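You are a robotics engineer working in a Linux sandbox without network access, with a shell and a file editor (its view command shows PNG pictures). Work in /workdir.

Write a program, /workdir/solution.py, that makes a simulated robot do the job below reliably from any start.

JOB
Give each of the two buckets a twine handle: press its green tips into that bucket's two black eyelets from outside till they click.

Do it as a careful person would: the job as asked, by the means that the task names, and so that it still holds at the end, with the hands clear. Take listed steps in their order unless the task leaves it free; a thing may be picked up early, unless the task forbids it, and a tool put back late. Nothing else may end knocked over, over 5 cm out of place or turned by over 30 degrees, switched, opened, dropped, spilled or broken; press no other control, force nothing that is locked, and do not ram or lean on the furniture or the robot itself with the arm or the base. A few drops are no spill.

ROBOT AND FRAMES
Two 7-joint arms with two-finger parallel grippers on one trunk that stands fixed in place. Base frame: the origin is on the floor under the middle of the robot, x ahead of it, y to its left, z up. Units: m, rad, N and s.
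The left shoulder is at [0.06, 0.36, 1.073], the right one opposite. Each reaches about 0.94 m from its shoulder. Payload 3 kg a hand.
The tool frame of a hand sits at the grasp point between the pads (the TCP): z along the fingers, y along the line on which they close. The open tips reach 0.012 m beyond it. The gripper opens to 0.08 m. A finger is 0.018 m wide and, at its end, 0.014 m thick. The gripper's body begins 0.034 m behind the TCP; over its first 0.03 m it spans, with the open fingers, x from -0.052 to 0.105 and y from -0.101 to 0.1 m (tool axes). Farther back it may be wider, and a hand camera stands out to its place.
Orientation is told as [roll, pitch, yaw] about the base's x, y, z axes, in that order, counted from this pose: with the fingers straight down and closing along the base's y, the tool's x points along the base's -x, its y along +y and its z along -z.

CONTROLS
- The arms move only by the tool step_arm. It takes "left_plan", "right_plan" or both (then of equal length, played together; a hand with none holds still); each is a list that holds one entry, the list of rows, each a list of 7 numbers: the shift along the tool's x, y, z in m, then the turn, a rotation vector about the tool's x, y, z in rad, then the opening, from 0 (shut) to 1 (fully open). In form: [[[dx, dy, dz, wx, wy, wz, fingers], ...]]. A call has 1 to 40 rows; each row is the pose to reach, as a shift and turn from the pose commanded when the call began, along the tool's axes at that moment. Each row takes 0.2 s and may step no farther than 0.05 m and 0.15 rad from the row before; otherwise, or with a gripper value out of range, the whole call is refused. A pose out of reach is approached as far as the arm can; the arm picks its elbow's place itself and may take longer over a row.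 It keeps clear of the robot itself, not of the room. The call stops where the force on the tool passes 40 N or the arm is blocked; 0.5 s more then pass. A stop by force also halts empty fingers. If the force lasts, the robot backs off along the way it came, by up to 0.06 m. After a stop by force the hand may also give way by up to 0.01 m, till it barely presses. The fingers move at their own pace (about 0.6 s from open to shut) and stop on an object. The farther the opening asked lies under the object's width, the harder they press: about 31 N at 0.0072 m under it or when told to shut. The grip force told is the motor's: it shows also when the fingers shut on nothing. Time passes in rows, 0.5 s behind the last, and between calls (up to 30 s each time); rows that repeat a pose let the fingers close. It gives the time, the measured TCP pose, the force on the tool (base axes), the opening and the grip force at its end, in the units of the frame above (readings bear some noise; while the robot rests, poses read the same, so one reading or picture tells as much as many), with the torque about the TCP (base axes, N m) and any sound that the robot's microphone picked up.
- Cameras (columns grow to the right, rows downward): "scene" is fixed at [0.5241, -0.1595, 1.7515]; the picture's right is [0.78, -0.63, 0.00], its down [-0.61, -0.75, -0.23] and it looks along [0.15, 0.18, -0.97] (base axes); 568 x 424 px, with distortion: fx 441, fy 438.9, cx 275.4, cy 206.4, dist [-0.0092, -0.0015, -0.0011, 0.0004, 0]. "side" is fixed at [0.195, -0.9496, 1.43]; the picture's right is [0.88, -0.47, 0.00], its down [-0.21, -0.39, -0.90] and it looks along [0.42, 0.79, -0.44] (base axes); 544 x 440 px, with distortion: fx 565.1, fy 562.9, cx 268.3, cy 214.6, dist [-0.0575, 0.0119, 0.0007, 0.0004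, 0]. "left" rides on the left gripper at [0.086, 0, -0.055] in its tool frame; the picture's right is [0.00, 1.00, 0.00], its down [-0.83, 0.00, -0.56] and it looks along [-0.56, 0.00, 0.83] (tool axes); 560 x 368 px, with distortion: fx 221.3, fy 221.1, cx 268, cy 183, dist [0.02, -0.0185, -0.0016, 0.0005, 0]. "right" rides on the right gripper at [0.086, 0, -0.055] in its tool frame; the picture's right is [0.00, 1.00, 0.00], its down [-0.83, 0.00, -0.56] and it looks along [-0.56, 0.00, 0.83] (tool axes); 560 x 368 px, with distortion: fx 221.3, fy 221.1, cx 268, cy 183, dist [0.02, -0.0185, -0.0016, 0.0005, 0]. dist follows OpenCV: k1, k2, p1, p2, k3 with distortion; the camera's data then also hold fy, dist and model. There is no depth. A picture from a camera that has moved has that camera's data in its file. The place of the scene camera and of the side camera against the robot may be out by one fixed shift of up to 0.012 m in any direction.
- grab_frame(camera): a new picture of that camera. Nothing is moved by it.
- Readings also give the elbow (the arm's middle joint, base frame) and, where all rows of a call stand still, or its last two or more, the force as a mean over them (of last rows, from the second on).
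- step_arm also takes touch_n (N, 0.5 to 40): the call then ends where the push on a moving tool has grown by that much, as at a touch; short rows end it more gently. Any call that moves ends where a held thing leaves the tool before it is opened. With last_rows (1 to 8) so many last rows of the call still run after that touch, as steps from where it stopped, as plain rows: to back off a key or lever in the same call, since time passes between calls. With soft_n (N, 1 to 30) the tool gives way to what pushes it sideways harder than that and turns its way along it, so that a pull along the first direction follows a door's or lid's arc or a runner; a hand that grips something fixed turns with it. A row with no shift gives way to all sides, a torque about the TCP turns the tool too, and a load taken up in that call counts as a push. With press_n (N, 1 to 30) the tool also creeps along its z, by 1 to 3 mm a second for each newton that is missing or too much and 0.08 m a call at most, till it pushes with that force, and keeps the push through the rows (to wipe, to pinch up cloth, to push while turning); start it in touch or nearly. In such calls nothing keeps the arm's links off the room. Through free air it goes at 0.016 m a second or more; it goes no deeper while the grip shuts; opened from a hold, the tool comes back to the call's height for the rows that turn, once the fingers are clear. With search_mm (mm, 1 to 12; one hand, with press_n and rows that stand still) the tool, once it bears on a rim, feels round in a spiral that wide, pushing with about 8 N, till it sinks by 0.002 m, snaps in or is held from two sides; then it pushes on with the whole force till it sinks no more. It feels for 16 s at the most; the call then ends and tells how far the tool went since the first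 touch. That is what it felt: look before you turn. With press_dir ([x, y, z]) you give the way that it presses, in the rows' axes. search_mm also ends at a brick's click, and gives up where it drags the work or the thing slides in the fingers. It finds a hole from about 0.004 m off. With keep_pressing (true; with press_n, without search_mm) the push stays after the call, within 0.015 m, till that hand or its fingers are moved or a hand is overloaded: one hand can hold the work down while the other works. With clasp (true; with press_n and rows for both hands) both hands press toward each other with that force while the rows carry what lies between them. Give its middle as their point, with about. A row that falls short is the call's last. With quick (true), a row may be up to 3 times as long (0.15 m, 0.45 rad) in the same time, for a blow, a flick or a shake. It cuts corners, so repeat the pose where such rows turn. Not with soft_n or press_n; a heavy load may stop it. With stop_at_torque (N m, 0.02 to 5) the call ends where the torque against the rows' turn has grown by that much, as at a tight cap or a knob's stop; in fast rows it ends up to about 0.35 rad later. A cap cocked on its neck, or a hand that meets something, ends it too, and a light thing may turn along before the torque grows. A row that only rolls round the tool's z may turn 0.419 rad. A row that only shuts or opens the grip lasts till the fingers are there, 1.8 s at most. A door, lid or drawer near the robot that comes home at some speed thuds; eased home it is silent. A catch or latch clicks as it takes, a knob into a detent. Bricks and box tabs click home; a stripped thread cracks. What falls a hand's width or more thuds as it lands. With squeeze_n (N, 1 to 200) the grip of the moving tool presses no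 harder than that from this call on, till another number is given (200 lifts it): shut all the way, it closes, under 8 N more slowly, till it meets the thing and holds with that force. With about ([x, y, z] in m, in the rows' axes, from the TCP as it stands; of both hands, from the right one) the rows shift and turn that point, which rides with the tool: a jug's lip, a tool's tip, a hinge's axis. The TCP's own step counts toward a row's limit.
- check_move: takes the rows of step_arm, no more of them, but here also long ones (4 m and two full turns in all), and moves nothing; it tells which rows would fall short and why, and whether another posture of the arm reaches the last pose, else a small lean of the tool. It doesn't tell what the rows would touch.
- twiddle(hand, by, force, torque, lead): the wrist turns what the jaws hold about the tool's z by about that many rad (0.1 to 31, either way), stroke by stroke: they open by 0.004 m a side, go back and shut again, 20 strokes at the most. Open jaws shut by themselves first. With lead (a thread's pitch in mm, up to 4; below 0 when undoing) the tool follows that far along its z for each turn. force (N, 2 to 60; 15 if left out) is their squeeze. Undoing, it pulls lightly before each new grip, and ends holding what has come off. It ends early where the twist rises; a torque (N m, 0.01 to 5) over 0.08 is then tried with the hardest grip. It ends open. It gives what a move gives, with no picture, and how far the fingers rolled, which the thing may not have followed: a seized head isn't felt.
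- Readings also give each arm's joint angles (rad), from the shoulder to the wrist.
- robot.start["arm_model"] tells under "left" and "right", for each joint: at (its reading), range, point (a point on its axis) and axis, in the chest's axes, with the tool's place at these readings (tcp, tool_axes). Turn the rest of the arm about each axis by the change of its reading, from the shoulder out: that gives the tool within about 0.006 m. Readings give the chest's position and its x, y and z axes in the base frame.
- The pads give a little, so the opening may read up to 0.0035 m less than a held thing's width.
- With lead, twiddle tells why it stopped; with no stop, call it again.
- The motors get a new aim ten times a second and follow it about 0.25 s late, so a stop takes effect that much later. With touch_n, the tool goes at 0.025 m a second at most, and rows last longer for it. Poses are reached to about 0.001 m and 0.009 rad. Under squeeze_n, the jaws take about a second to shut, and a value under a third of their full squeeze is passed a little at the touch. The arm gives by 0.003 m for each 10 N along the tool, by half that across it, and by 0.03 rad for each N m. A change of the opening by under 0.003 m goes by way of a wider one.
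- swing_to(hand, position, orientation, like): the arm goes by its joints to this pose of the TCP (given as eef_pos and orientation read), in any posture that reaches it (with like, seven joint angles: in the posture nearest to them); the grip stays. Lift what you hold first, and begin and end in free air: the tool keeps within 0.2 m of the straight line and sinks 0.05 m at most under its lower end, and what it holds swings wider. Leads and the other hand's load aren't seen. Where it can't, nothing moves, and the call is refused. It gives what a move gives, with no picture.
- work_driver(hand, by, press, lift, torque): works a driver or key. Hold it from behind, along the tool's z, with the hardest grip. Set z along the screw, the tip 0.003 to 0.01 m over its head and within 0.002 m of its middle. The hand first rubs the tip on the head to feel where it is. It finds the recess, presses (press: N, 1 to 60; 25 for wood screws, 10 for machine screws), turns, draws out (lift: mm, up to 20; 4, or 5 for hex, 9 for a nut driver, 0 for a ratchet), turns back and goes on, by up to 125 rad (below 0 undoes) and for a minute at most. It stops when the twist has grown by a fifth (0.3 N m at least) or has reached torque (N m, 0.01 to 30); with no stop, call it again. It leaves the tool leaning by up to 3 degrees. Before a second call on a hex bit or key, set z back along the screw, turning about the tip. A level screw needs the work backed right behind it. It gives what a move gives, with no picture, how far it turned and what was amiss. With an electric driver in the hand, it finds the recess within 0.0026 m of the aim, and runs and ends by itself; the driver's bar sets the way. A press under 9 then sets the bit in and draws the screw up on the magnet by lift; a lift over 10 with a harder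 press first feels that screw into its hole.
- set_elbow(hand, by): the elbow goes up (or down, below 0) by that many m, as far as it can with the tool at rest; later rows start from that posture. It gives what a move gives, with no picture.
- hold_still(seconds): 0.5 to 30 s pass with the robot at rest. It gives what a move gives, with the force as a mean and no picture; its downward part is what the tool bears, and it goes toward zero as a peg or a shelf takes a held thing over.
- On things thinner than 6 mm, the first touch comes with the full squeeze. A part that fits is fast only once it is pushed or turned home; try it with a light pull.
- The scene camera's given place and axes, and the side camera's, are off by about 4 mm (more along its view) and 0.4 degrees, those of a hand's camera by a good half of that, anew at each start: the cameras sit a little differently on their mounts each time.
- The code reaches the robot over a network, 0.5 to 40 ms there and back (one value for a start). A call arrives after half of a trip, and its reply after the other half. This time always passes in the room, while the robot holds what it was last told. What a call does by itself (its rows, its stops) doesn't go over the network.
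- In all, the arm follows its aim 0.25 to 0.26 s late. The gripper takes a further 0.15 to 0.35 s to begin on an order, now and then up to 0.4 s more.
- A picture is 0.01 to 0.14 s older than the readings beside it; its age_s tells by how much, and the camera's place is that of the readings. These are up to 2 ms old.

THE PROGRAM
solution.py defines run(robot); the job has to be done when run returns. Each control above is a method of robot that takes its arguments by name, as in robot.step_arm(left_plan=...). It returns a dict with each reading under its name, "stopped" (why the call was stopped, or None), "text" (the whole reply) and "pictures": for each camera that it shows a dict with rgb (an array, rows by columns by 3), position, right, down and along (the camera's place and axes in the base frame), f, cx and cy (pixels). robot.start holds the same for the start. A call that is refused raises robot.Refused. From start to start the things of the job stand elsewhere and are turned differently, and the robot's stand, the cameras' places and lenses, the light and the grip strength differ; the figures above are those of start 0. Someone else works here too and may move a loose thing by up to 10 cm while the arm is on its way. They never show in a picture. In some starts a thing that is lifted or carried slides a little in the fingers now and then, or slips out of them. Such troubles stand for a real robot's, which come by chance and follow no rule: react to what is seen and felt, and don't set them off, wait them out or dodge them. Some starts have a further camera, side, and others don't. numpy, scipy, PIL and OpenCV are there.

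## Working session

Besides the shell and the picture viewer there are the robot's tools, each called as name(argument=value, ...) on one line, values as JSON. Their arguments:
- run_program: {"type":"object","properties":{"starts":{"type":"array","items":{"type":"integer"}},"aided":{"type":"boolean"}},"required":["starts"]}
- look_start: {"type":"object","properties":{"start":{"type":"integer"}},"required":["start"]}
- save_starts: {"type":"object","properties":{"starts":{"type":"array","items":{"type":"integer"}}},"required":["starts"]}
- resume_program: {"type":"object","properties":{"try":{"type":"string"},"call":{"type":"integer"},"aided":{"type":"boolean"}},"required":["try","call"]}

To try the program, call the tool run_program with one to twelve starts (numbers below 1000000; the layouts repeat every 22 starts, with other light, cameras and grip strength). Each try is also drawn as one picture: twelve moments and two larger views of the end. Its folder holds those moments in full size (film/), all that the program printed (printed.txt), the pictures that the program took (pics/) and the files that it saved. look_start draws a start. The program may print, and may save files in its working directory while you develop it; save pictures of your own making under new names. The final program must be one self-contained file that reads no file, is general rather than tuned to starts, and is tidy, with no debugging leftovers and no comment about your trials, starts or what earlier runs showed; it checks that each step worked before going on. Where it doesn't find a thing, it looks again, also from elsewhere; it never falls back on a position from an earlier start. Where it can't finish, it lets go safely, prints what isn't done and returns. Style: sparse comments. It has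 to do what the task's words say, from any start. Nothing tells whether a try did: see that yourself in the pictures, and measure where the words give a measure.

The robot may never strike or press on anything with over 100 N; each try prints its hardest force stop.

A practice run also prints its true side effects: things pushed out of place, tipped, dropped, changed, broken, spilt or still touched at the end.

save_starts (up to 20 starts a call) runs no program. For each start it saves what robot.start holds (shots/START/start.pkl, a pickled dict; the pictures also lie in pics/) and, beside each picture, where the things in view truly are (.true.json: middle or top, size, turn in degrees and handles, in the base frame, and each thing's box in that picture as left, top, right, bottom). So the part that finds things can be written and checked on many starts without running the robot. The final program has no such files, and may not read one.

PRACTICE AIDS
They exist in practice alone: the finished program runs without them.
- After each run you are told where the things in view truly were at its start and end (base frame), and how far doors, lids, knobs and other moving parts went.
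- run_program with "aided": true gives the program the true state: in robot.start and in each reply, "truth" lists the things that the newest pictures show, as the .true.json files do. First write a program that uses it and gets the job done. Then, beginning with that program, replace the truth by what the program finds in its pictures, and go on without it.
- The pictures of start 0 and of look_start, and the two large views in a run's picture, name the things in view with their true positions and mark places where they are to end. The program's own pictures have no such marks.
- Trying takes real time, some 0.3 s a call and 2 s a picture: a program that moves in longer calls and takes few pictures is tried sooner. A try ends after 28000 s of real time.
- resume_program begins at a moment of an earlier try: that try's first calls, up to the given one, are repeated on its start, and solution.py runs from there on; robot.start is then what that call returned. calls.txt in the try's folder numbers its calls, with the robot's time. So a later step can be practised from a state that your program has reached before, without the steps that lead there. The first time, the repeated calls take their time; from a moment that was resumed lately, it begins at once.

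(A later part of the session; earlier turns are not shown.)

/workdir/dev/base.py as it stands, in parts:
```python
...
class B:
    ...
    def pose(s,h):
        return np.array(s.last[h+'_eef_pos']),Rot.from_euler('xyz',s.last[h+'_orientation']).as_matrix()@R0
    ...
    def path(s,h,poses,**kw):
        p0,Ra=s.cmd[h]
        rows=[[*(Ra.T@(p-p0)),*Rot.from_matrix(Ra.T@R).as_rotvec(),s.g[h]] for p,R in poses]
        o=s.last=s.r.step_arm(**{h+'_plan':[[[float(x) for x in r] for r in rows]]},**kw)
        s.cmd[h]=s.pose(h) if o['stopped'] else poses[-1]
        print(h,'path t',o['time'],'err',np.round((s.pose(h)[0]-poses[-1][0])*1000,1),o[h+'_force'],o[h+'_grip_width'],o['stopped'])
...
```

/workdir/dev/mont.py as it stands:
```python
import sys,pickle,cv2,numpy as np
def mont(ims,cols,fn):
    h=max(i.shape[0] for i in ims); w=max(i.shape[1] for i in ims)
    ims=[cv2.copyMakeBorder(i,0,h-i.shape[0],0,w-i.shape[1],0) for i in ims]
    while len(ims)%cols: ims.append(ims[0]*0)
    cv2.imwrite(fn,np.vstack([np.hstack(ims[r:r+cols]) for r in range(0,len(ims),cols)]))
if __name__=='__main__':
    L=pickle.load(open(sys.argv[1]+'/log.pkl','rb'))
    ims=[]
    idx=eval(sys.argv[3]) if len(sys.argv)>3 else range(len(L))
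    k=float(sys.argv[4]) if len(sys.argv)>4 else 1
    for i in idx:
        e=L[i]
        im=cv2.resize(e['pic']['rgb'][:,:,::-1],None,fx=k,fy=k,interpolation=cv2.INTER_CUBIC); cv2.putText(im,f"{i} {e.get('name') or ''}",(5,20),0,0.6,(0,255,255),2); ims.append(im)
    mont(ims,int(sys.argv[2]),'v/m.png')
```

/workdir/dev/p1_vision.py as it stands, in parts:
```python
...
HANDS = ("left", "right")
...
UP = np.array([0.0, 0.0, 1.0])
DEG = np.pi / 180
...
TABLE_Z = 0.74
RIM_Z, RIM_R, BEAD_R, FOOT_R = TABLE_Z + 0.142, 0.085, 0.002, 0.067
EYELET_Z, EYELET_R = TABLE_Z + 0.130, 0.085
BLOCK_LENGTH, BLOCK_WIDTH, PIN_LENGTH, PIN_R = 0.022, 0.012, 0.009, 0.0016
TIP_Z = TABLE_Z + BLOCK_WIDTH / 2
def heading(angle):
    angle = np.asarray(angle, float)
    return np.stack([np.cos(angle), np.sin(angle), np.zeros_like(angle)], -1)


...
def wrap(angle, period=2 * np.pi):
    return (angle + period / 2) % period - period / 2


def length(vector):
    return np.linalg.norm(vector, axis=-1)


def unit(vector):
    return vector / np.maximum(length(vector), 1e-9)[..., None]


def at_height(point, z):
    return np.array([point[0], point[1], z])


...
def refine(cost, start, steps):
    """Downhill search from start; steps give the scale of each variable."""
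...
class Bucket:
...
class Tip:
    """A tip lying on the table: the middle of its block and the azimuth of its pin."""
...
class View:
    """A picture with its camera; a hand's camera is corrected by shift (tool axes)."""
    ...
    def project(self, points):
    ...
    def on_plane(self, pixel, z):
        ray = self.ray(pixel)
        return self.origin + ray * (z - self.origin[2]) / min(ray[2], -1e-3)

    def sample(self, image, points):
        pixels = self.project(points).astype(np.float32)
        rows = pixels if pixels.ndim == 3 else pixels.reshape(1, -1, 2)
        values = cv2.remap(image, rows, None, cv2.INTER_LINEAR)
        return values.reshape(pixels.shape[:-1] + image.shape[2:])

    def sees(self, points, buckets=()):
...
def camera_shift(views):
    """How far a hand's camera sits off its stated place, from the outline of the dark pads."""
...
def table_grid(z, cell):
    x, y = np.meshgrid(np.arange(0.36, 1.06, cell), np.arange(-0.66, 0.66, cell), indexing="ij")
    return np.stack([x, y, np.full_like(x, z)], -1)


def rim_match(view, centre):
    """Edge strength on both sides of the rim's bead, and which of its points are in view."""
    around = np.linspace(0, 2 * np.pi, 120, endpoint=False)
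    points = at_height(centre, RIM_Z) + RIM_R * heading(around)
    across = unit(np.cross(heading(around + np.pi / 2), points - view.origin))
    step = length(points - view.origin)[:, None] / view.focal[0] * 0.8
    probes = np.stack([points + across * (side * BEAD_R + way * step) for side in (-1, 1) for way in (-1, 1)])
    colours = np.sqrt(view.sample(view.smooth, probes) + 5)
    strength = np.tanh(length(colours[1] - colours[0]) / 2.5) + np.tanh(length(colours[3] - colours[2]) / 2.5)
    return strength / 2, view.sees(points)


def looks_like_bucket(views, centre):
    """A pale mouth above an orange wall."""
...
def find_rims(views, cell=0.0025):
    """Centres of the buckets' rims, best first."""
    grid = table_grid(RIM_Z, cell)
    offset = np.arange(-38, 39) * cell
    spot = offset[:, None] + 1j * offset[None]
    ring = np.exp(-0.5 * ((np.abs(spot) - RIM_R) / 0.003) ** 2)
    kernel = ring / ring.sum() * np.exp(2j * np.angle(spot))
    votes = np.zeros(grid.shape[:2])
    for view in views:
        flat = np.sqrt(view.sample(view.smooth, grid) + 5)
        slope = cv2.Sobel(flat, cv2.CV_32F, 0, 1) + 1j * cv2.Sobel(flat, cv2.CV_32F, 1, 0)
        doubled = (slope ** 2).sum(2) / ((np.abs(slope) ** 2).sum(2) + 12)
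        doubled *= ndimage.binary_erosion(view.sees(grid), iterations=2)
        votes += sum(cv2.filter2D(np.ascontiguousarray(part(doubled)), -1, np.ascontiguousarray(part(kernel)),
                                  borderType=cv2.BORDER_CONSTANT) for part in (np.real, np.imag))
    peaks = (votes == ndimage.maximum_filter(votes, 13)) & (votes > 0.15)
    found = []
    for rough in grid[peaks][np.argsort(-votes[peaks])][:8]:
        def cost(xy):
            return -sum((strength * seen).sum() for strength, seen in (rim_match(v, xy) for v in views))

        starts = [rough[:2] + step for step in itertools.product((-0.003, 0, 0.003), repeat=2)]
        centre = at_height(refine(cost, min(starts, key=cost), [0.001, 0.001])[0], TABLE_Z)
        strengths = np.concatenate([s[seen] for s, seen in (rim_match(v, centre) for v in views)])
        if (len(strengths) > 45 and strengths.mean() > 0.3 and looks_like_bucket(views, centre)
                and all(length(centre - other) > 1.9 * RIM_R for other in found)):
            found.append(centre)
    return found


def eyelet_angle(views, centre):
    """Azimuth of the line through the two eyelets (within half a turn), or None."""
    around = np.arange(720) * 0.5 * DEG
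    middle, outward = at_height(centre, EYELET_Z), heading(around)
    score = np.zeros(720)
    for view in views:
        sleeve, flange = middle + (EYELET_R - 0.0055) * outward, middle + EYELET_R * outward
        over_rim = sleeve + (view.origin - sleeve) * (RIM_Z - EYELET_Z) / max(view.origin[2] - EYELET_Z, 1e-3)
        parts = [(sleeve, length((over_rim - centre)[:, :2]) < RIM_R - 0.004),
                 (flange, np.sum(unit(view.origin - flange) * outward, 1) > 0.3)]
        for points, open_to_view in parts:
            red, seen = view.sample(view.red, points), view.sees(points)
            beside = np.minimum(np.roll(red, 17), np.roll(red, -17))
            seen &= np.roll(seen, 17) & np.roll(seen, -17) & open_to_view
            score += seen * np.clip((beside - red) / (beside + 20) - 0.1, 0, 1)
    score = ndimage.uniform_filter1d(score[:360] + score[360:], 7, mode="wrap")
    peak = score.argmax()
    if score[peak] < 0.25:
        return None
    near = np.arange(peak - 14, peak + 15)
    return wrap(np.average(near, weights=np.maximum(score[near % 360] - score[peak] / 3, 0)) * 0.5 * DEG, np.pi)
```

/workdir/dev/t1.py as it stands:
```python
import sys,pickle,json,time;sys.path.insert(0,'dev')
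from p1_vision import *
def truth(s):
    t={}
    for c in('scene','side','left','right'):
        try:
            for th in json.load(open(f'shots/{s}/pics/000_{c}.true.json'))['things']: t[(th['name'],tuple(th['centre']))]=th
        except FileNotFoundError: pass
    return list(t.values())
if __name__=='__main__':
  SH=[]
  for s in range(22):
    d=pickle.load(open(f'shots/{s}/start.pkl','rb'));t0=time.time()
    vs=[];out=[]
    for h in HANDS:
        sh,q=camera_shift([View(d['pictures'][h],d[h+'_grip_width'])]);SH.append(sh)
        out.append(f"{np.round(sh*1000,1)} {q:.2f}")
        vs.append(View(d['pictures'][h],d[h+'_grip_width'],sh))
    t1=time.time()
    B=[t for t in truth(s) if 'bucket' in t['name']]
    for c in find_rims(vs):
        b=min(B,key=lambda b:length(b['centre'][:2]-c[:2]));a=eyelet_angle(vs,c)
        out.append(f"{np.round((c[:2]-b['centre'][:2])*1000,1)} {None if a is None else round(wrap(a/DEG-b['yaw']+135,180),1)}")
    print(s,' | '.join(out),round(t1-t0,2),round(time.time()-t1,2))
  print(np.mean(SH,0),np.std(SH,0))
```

View /workdir/v/m.png

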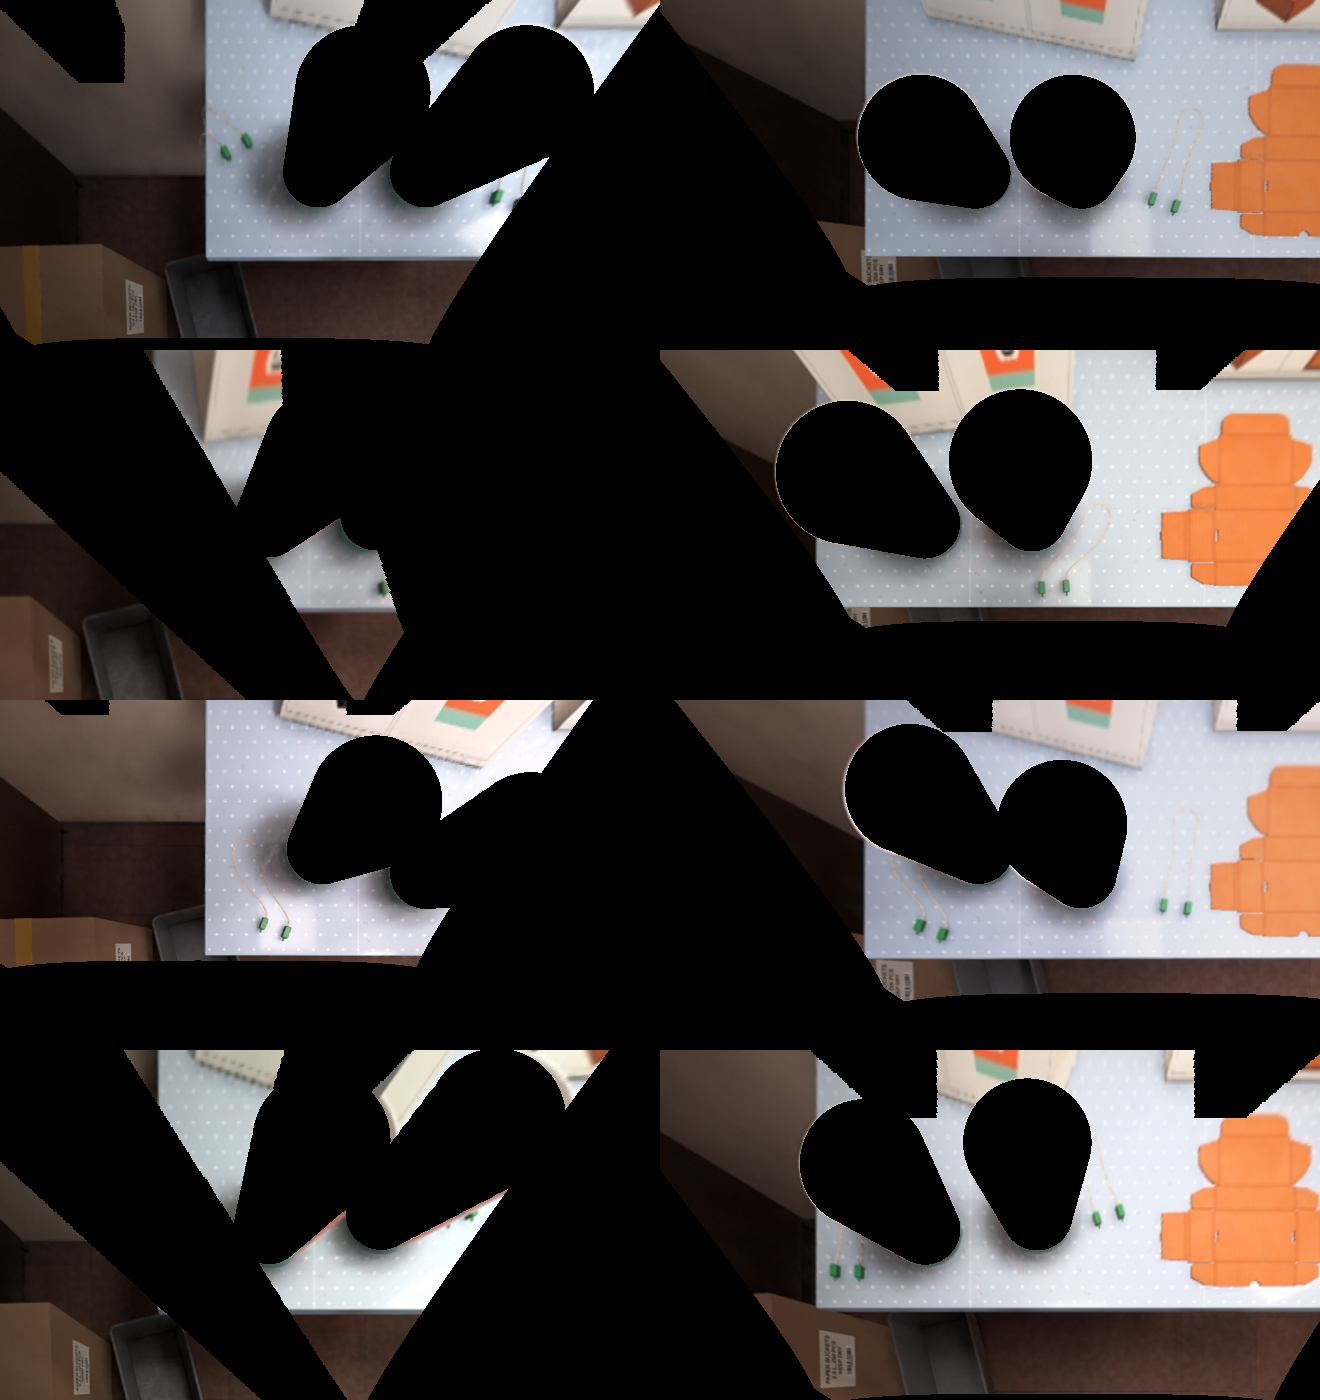

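```bash
cd /workdir; python3 - <<'EOF'
s=open('dev/p1_vision.py').read()
s=s.replace("RIM_Z, RIM_R, BEAD_R, FOOT_R = TABLE_Z + 0.142, 0.085, 0.002, 0.067\nEYELET_Z, EYELET_R = TABLE_Z + 0.130, 0.085",
"RIM_Z, RIM_R, BEAD_R, FOOT_R = TABLE_Z + 0.1424, 0.0857, 0.0016, 0.067\nEYELET_Z, EYELET_R = TABLE_Z + 0.130, 0.0845")
s=s.replace("""    strength = np.tanh(length(colours[1] - colours[0]) / 2.5) + np.tanh(length(colours[3] - colours[2]) / 2.5)
    return strength / 2, view.sees(points)
""","""    edges = np.tanh(length(colours[1::2] - colours[::2]) / 2.5)
    outer_is_second = np.sum(across * heading(around), 1) > 0
    outer, inner = np.where(outer_is_second, edges[::-1], edges)
    resolved = np.clip(BEAD_R / step[:, 0] - 1.2, 0, 1)
    return (outer + resolved * inner) / (1 + resolved), view.sees(points)
""")
s=s.replace('''"""Edge strength on both sides of the rim's bead, and which of its points are in view."""''','''"""Edge strength along the rim's bead, and which of its points are in view."""''')
old=s[s.index("    found = []\n    for rough in grid"):s.index("def eyelet_angle")]
new='''    found = []
    for rough in grid[peaks][np.argsort(-votes[peaks])][:8]:
        centre = fit_rim(views, rough)
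        if centre is not None and all(length(centre - other) > 1.9 * RIM_R for other in found):
            found.append(centre)
    return found


def fit_rim(views, rough):
    """Centre of the bucket that stands within a few millimetres of rough, or None."""
    def cost(xy):
        return -sum((strength * seen).sum() for strength, seen in (rim_match(v, xy) for v in views))

    starts = [rough[:2] + step for step in itertools.product(np.linspace(-0.004, 0.004, 5), repeat=2)]
    centre = at_height(refine(cost, min(starts, key=cost), [0.001, 0.001])[0], TABLE_Z)
    strengths = np.concatenate([s[seen] for s, seen in (rim_match(v, centre) for v in views)])
    if len(strengths) > 40 and strengths.mean() > 0.35 and looks_like_bucket(views, centre):
        return centre
    return None


'''
s=s.replace(old,new)
s+='''

def find_hole(view, centre, angle):
    """The eyelet's hole as seen from outside: dark, in a pale ring, on a dark flange."""
    around = np.linspace(0, 2 * np.pi, 20, endpoint=False)
    circle = np.outer(np.cos(around), heading(angle + np.pi / 2)) + np.outer(np.sin(around), UP)
    rings = np.multiply.outer([0.0009, 0.0027, 0.0042, 0.0058, 0.0082], circle)
    image = np.log(view.red + 12)

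    def place(offset):
        return at_height(centre, EYELET_Z + offset[1]) + EYELET_R * heading(angle + offset[0] / EYELET_R)

    def cost(offset):
        points = place(offset) + rings
        hole, sink, flange, edge, wall = view.sample(image, points)
        seen = view.sees(points[-1]) & (view.sample(view.green, points[-1]) < 0.1)
        rounded = np.tanh(3 * (sink - hole)).mean() + np.tanh(3 * (sink - flange)).mean()
        return -(rounded + (np.tanh(1.5 * (wall - edge)) * seen).sum() / max(seen.sum(), 8)) / 3

    starts = itertools.product(np.arange(-0.007, 0.0071, 0.001), np.arange(-0.005, 0.0051, 0.001))
    offset, value = refine(cost, min(starts, key=cost), [0.0005, 0.0005])
    return place(offset) if value < -0.3 else None


def tip_outline(view, centre, axes):
    """Projected points of the block and of the pin; axes are the pin's direction and two sides."""
    half = np.array([BLOCK_LENGTH, BLOCK_WIDTH, BLOCK_WIDTH]) / 2
    signs = np.array(list(itertools.product((-1, 1), repeat=3)))
    block = np.vstack([signs * (half - 0.0006 * (1 - keep)) for keep in np.eye(3)])
    ball = unit(np.vstack([signs, np.eye(3), -np.eye(3)])) * PIN_R
    pin = np.vstack([ball + [half[0] + reach, 0, 0] for reach in (0, PIN_LENGTH - PIN_R)])
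    return [view.project(centre + part @ axes) for part in (block, pin)]


def tip_misfit(view, near):
    """A function that tells how badly a tip at (centre, axes) matches the green patch at near."""
    reach = int(view.focal[0] * 0.034 / ((near - view.origin) @ view.axes[2])) + 3
    column, row = view.project(near).round().astype(int)
    left, top = max(column - reach, 0), max(row - reach, 0)
    window = np.s_[top:max(row + reach, 1), left:max(column + reach, 1)]
    rgb, clear = view.smooth[window], view.clear[window]
    labels, count = ndimage.label(view.green[window] > 0.22)
    if not count:
        return None
    rows, columns = np.nonzero(labels)
    nearest = np.argmin(np.hypot(rows + top - row, columns + left - column))
    core = labels == labels[rows[nearest], columns[nearest]]
    chroma = rgb[..., 1] - (rgb[..., 0] + rgb[..., 2]) / 2
    level = np.maximum(ndimage.maximum_filter(chroma, 5), 0.6 * np.median(chroma[core]))
    patch = np.clip(chroma / level * 1.15 - 0.08, 0, 1) * ndimage.binary_dilation(core, iterations=6)
    clear = clear * ~ndimage.binary_dilation((labels > 0) & ~ndimage.binary_dilation(core, iterations=6), iterations=2)

    def misfit(centre, axes):
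        canvas = np.zeros((4 * patch.shape[0], 4 * patch.shape[1]), np.uint8)
        for part in tip_outline(view, centre, axes):
            corners = ((part - [left, top] + 0.5) * 4 - 0.5) * 16
            cv2.fillConvexPoly(canvas, cv2.convexHull(corners.round().astype(np.int32)), 255, cv2.LINE_8, 4)
        drawn = cv2.resize(canvas, patch.shape[::-1], interpolation=cv2.INTER_AREA) / 255
        return np.sum(clear * (cv2.GaussianBlur(drawn, (0, 0), 0.9) - patch) ** 2) / np.sum(patch)

    return misfit


def level_axes(angle):
    return np.array([heading(angle), heading(angle + np.pi / 2), UP])


def fit_tip(view, near):
    """The tip that lies flat at about near, or None; its angle is None if the pin's end is in doubt."""
    misfit = tip_misfit(view, near)
    if misfit is None:
        return None

    def cost(pose):
        return misfit(at_height(pose, TIP_Z), level_axes(pose[2]))

    steps = [0.002, 0.002, 0.25]
    line = min(np.arange(0, np.pi, np.pi / 8), key=lambda angle: cost([*near[:2], angle]))
    fits = [refine(cost, [*near[:2], angle], steps) for angle in (line, line + np.pi)]
    (pose, value), (_, rival) = sorted(fits, key=lambda fit: fit[1])
    if value > 0.2:
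        return None
    return Tip(at_height(pose, TIP_Z), wrap(pose[2]) if rival > 1.12 * value else None)


def green_spots(view, buckets, table):
    """Places on the table where the picture shows a green patch of a tip's size."""
    labels, count = ndimage.label((view.green > 0.22) & (view.clear > 0))
    spots = []
    for index, window in enumerate(ndimage.find_objects(labels), 1):
        rows, columns = np.nonzero(labels[window] == index)
        if len(rows) < 8 or view.green[window][rows, columns].max() < 0.3:
            continue
        spot = view.on_plane((columns.mean() + window[1].start, rows.mean() + window[0].start), TIP_Z)
        sight = spot - view.origin
        area = len(rows) * (sight @ view.axes[2]) ** 3 / length(sight) / view.focal.prod()
        if 1.1e-4 < area < 7e-4 and table.inside(spot) > -0.01 and table.card_gap(spot) > 0 \\
                and view.sees(spot[None], buckets)[0]:
            spots.append(spot)
    return spots


class Table:
    """Map of the table top: how far a point is from its edges and from the cards at its back."""
    CELL = 0.005

    def __init__(self, views, buckets):
        grid = table_grid(TABLE_Z, self.CELL)
        self.corner = grid[0, 0, :2]
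        from_bucket = np.min([length(grid - bucket.centre) for bucket in buckets], 0)
        seen, bright, warm = np.zeros((3, *grid.shape[:2]))
        for view in views:
            visible = view.sees(grid, buckets)
            rgb = view.sample(cv2.medianBlur(view.rgb, 5), grid) + 1
            beside = visible & (from_bucket > 0.1) & (from_bucket < 0.16)
            if beside.sum() < 50:
                continue
            level, tint = rgb.max(2), np.log(rgb[..., 0] / rgb[..., 2])
            lit = level > 0.55 * np.median(level[beside])
            seen += visible
            bright += visible & lit
            warm += visible & lit & (tint > np.median(tint[beside]) + 0.17) & (rgb[..., 1] > 0.8 * rgb[..., 0])
        top = ndimage.binary_opening((2 * bright > seen) | (from_bucket < FOOT_R), iterations=2)
        labels, _ = ndimage.label(top)
        top = np.isin(labels, labels[from_bucket < 0.02])
        outline = cv2.convexHull(np.argwhere(top)[:, ::-1].astype(np.int32))
        top = cv2.fillConvexPoly(np.zeros(top.shape, np.uint8), outline, 1) > 0
        behind = grid[..., 0] > min(bucket.centre[0] for bucket in buckets) + RIM_R
        card = ndimage.binary_opening(top & behind & (2 * warm > seen), iterations=1)
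        card = np.maximum.accumulate(card, 0)
        card[-1] = True
        distance = ndimage.distance_transform_edt
        self.edge_map = (distance(top) - distance(~top)) * self.CELL
        self.card_map = distance(~card) * self.CELL

    def lookup(self, image, points):
        index = np.rint((points[..., :2] - self.corner) / self.CELL).astype(int)
        index = np.clip(index, 0, np.array(image.shape) - 1)
        return image[index[..., 0], index[..., 1]]

    def inside(self, points):
        return self.lookup(self.edge_map, points)

    def card_gap(self, points):
        return self.lookup(self.card_map, points)
'''
open('dev/p1_vision.py','w').write(s)
EOF
cat > dev/t3.py <<'EOF'
import sys,pickle,time;sys.path.insert(0,'dev')
from p1_vision import *
from t1 import truth
from mont import mont
ims=[]
for s in range(22):
    d=pickle.load(open(f'shots/{s}/start.pkl','rb'));vs=[]
    for h in HANDS:
        sh,q=camera_shift([View(d['pictures'][h],d[h+'_grip_width'])])
        vs.append(View(d['pictures'][h],d[h+'_grip_width'],sh*(q>.6)))
    T=truth(s);B=[t for t in T if 'bucket' in t['name']]
    bs=[Bucket(c,0) for c in find_rims(vs)[:2]];tb=Table(vs,bs)
    out=[str(np.round(min((b.centre[:2]-t['centre'][:2] for t in B),key=length)*1000)) for b in bs]
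    for v in vs:
        for sp in green_spots(v,bs,tb):
            t=min((t for t in T if t['name']=='handle tip'),key=lambda t:length(sp-t['centre']));f=fit_tip(v,sp)
            out.append(f"{length(sp-t['centre'])*1000:.0f}:"+('X' if f is None else '?' if f.angle is None else f"{wrap(f.angle/DEG-180-t['yaw'],360):.0f}"))
    print(s,*out)
    g=table_grid(TABLE_Z,0.005);im=np.maximum(*[(v.sample(v.rgb,g)*v.sees(g,bs)[...,None]) for v in vs]).astype(np.uint8)
    im[np.abs(tb.edge_map-.005)<.002]=(255,0,0);im[np.abs(tb.card_map-.005)<.002]=(0,0,255)
    ims.append(cv2.resize(im[::-1,::-1,::-1],None,fx=1.4,fy=1.4))
mont(ims,5,'v/m.png')
L=pickle.load(open('runs/005_start4/log.pkl','rb'))
sh={h:camera_shift([View(e['pic'],e['read'][h+'_grip_width']) for e in L if e['cam']==h][:2]) for h in HANDS};print(sh)
for i,e in enumerate(L):
    h=e['cam']
    if h not in HANDS: continue
    v=View(e['pic'],e['read'][h+'_grip_width'],sh[h][0]);c=fit_rim([v],np.array([.712,-.136]))
    print(i,e['name'],c,None if c is None else (eyelet_angle([v],c) or 0)/DEG,np.round(find_rims([v]),3).tolist())
    if e['name']=='pre': print('  hole',find_hole(v,np.array([.71,-.134,0]),-45*DEG))
    if e['name'] in('at','shut'): print('  tip',fit_tip(v,np.array([.656,-.347,.746])))
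EOF
python3 dev/t3.py
```

```text
0 [-2. -0.] [-2.  3.] 4:0 3:3 2:0 2:5 4:? 5:?
1 [ 1. -2.] [-0.  2.] 3:55 3:132 4:-4 5:-3 4:? 3:?
2 [ 0. -2.] [-0. -0.] 5:? 2:? 2:? 2:-4
3 [-0. -2.] [-2. -3.] 4:40 2:43 3:? 3:-4 4:-3
4 [-3. -1.] [-3.  3.] 1:? 2:? 1:? 2:6 2:3 2:? 2:?
5 [-1. -2.] [-0.  2.] 5:-2 5:0 5:-6 4:-4
6 [2. 0.] [-1.  5.] 2:? 1:3 2:?
7 [-1. -1.] [-0. -1.] 2:-0
8 [-0. -2.] [ 0. -2.] 4:-4 5:?
9 [-3. -1.] [-3.  0.] 0:4 1:2
10 [-3.  2.] [-2. -0.] 3:-2 3:1 4:-2 4:? 4:-3 3:2
11 [-2. -2.] [-2.  2.] 2:-3 2:-3 2:-1 1:3 1:2
12 [-2. -2.] [-1. -1.] 4:-5 4:-4 2:2 2:1 4:? 5:?
13 [-0. -2.] [-1. -2.] 6:-1 4:-0 2:0 1:1 2:? 2:?
14 [-1.  4.] [-0.  4.] 6:4 6:3 3:-5
15 [-1. -2.] [-7.  1.] 3:0 3:1 3:?
16 [-1. -1.] [-1. -1.] 3:1 3:123 1:-3 1:-4
17 [ 1. -1.] [-1.  2.] 6:?
18 [-2.  3.] [-15. 209.] 4:4 4:6 3:? 4:? 7:3 7:2 6:?
19 [-1. -2.] [-4.  2.] 1:-2 2:-4 4:? 4:? 5:? 5:?
20 [-1.  4.] [-1. -3.] 3:3 3:? 2:-1 2:-1 2:-4 2:-2
21 [-0. -2.] [-0. -1.] 6:4 6:? 3:0 3:2
{'left': (array([ 0.00484365, -0.00134509, -0.00545347]), np.float64(0.5521179437637329)), 'right': (array([0.00167844, 0.00058961, 0.00023879]), np.float64(0.7413539886474609))}
0 hold None None []
1 turned None None []
2 at None None []
  tip Tip(centre=array([ 0.66001397, -0.34986133,  0.746     ]), angle=None)
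3 shut None None []
  tip Tip(centre=array([ 0.65913105, -0.34854149,  0.746     ]), angle=None)
4 lift None None []
5 pre None None []
  hole [ 0.76955152 -0.19394886  0.87048129]
6 pre None None []
  hole [ 0.7698006  -0.1937004   0.87044261]
7 pre None None []
  hole [ 0.76956878 -0.19393172  0.87051096]
8 None None None []
```

View /workdir/v/m.png

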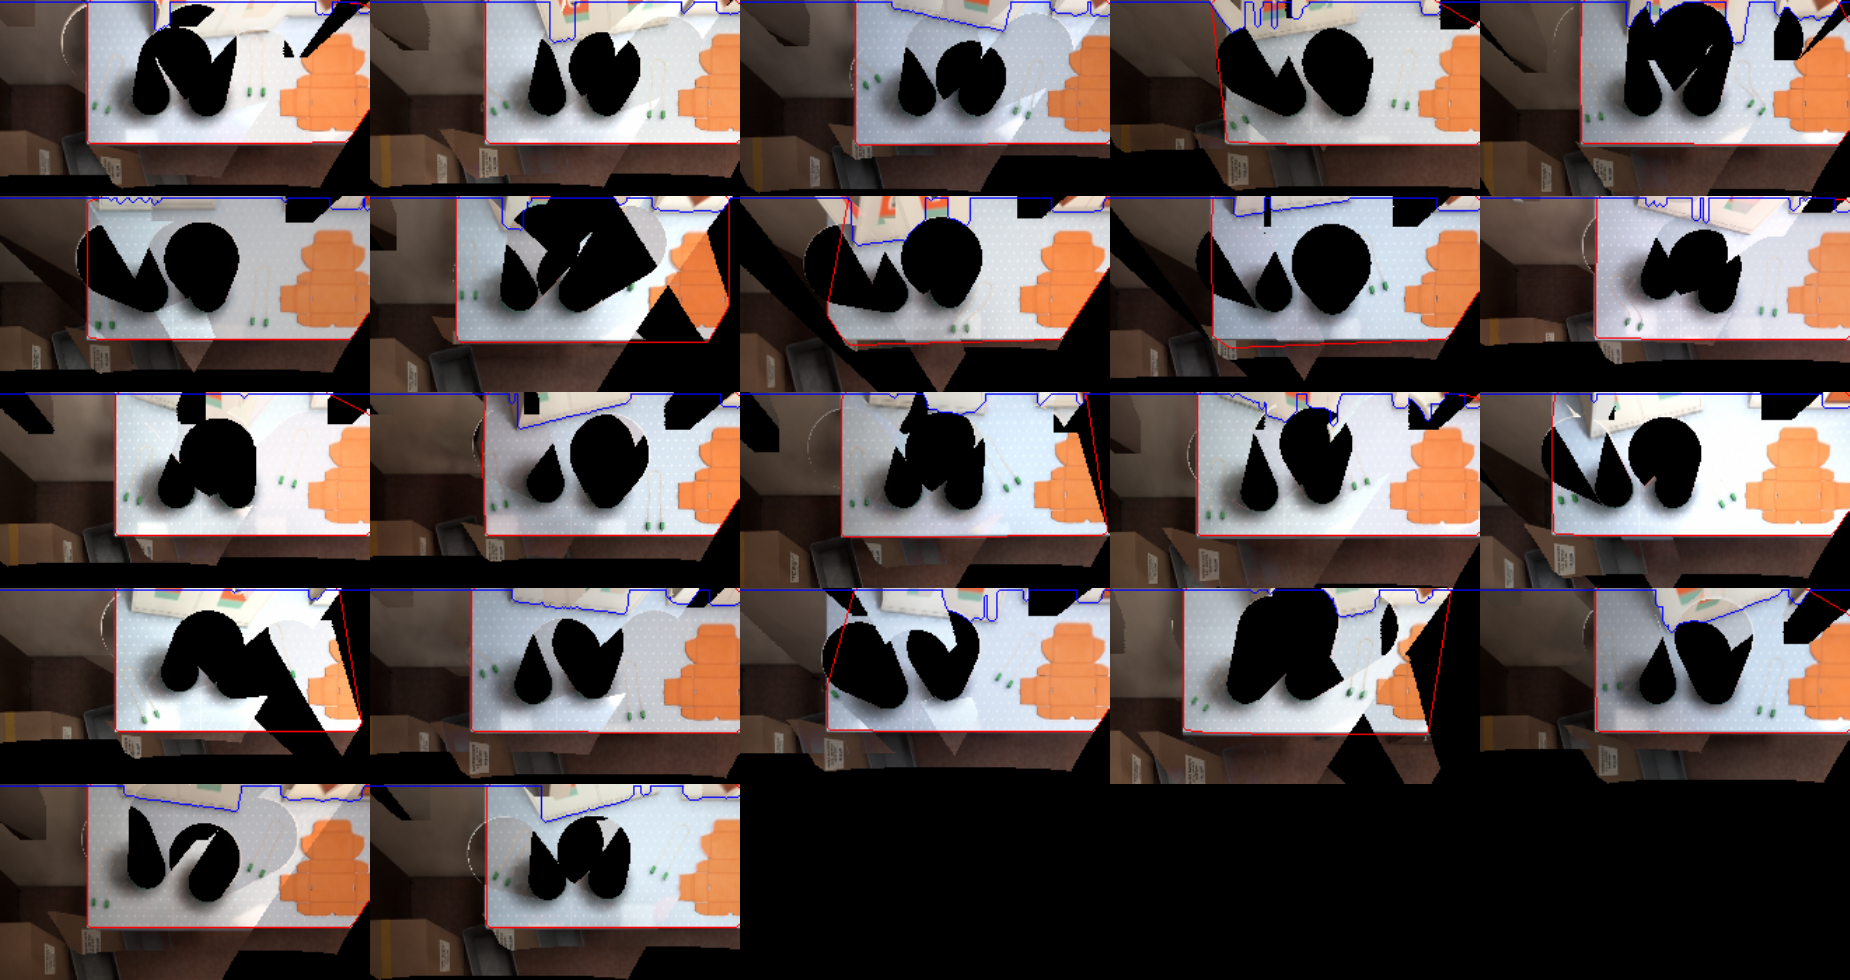

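```bash
cd /workdir; cat > dev/t4.py <<'EOF'
import sys,pickle,time;sys.path.insert(0,'dev')
import p1_vision as P
from p1_vision import *
from mont import mont
L=pickle.load(open('runs/005_start4/log.pkl','rb'))
L2=pickle.load(open('runs/004_start4/log.pkl','rb'))
sh={'left':np.array([3.8,-1.3,-4.9])/1000,'right':np.array([1.6,.6,.4])/1000};ims=[]
for e,c in[(L[0],[.71,-.135]),(L[1],[.71,-.134]),(L[5],[.71,-.134]),(L2[6],[.71,.075])]:
    h=e['cam'];v=View(e['pic'],e['read'][h+'_grip_width'],sh[h]);c=at_height(c,TABLE_Z)
    s,seen=rim_match(v,c);print(seen.sum(),s[seen].mean(),looks_like_bucket([v],c),eyelet_angle([v],c))
    keep=P.looks_like_bucket;P.looks_like_bucket=lambda *a:True;print(fit_rim([v],c));P.looks_like_bucket=keep
    im=(v.rgb*(0.6+0.4*v.clear[...,None])).astype(np.uint8)[:,:,::-1];im=cv2.resize(im,None,fx=1.6,fy=1.6)
    for p,k in zip(v.project(at_height(c,RIM_Z)+RIM_R*heading(np.linspace(0,2*np.pi,120,endpoint=False))),s): cv2.circle(im,tuple(((p+.5)*1.6).astype(int)),1,(255,int(255*k),0),-1)
    ims.append(im)
mont(ims,2,'v/m.png')
EOF
python3 dev/t4.py
```

```text
28 0.41218904624063424 False None
None
28 0.5676896344270921 False None
None
8 0.6332225417718291 False None
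None
109 0.4606231605429832 True -0.21118161016726678
[0.71090955 0.0763371  0.74      ]
```

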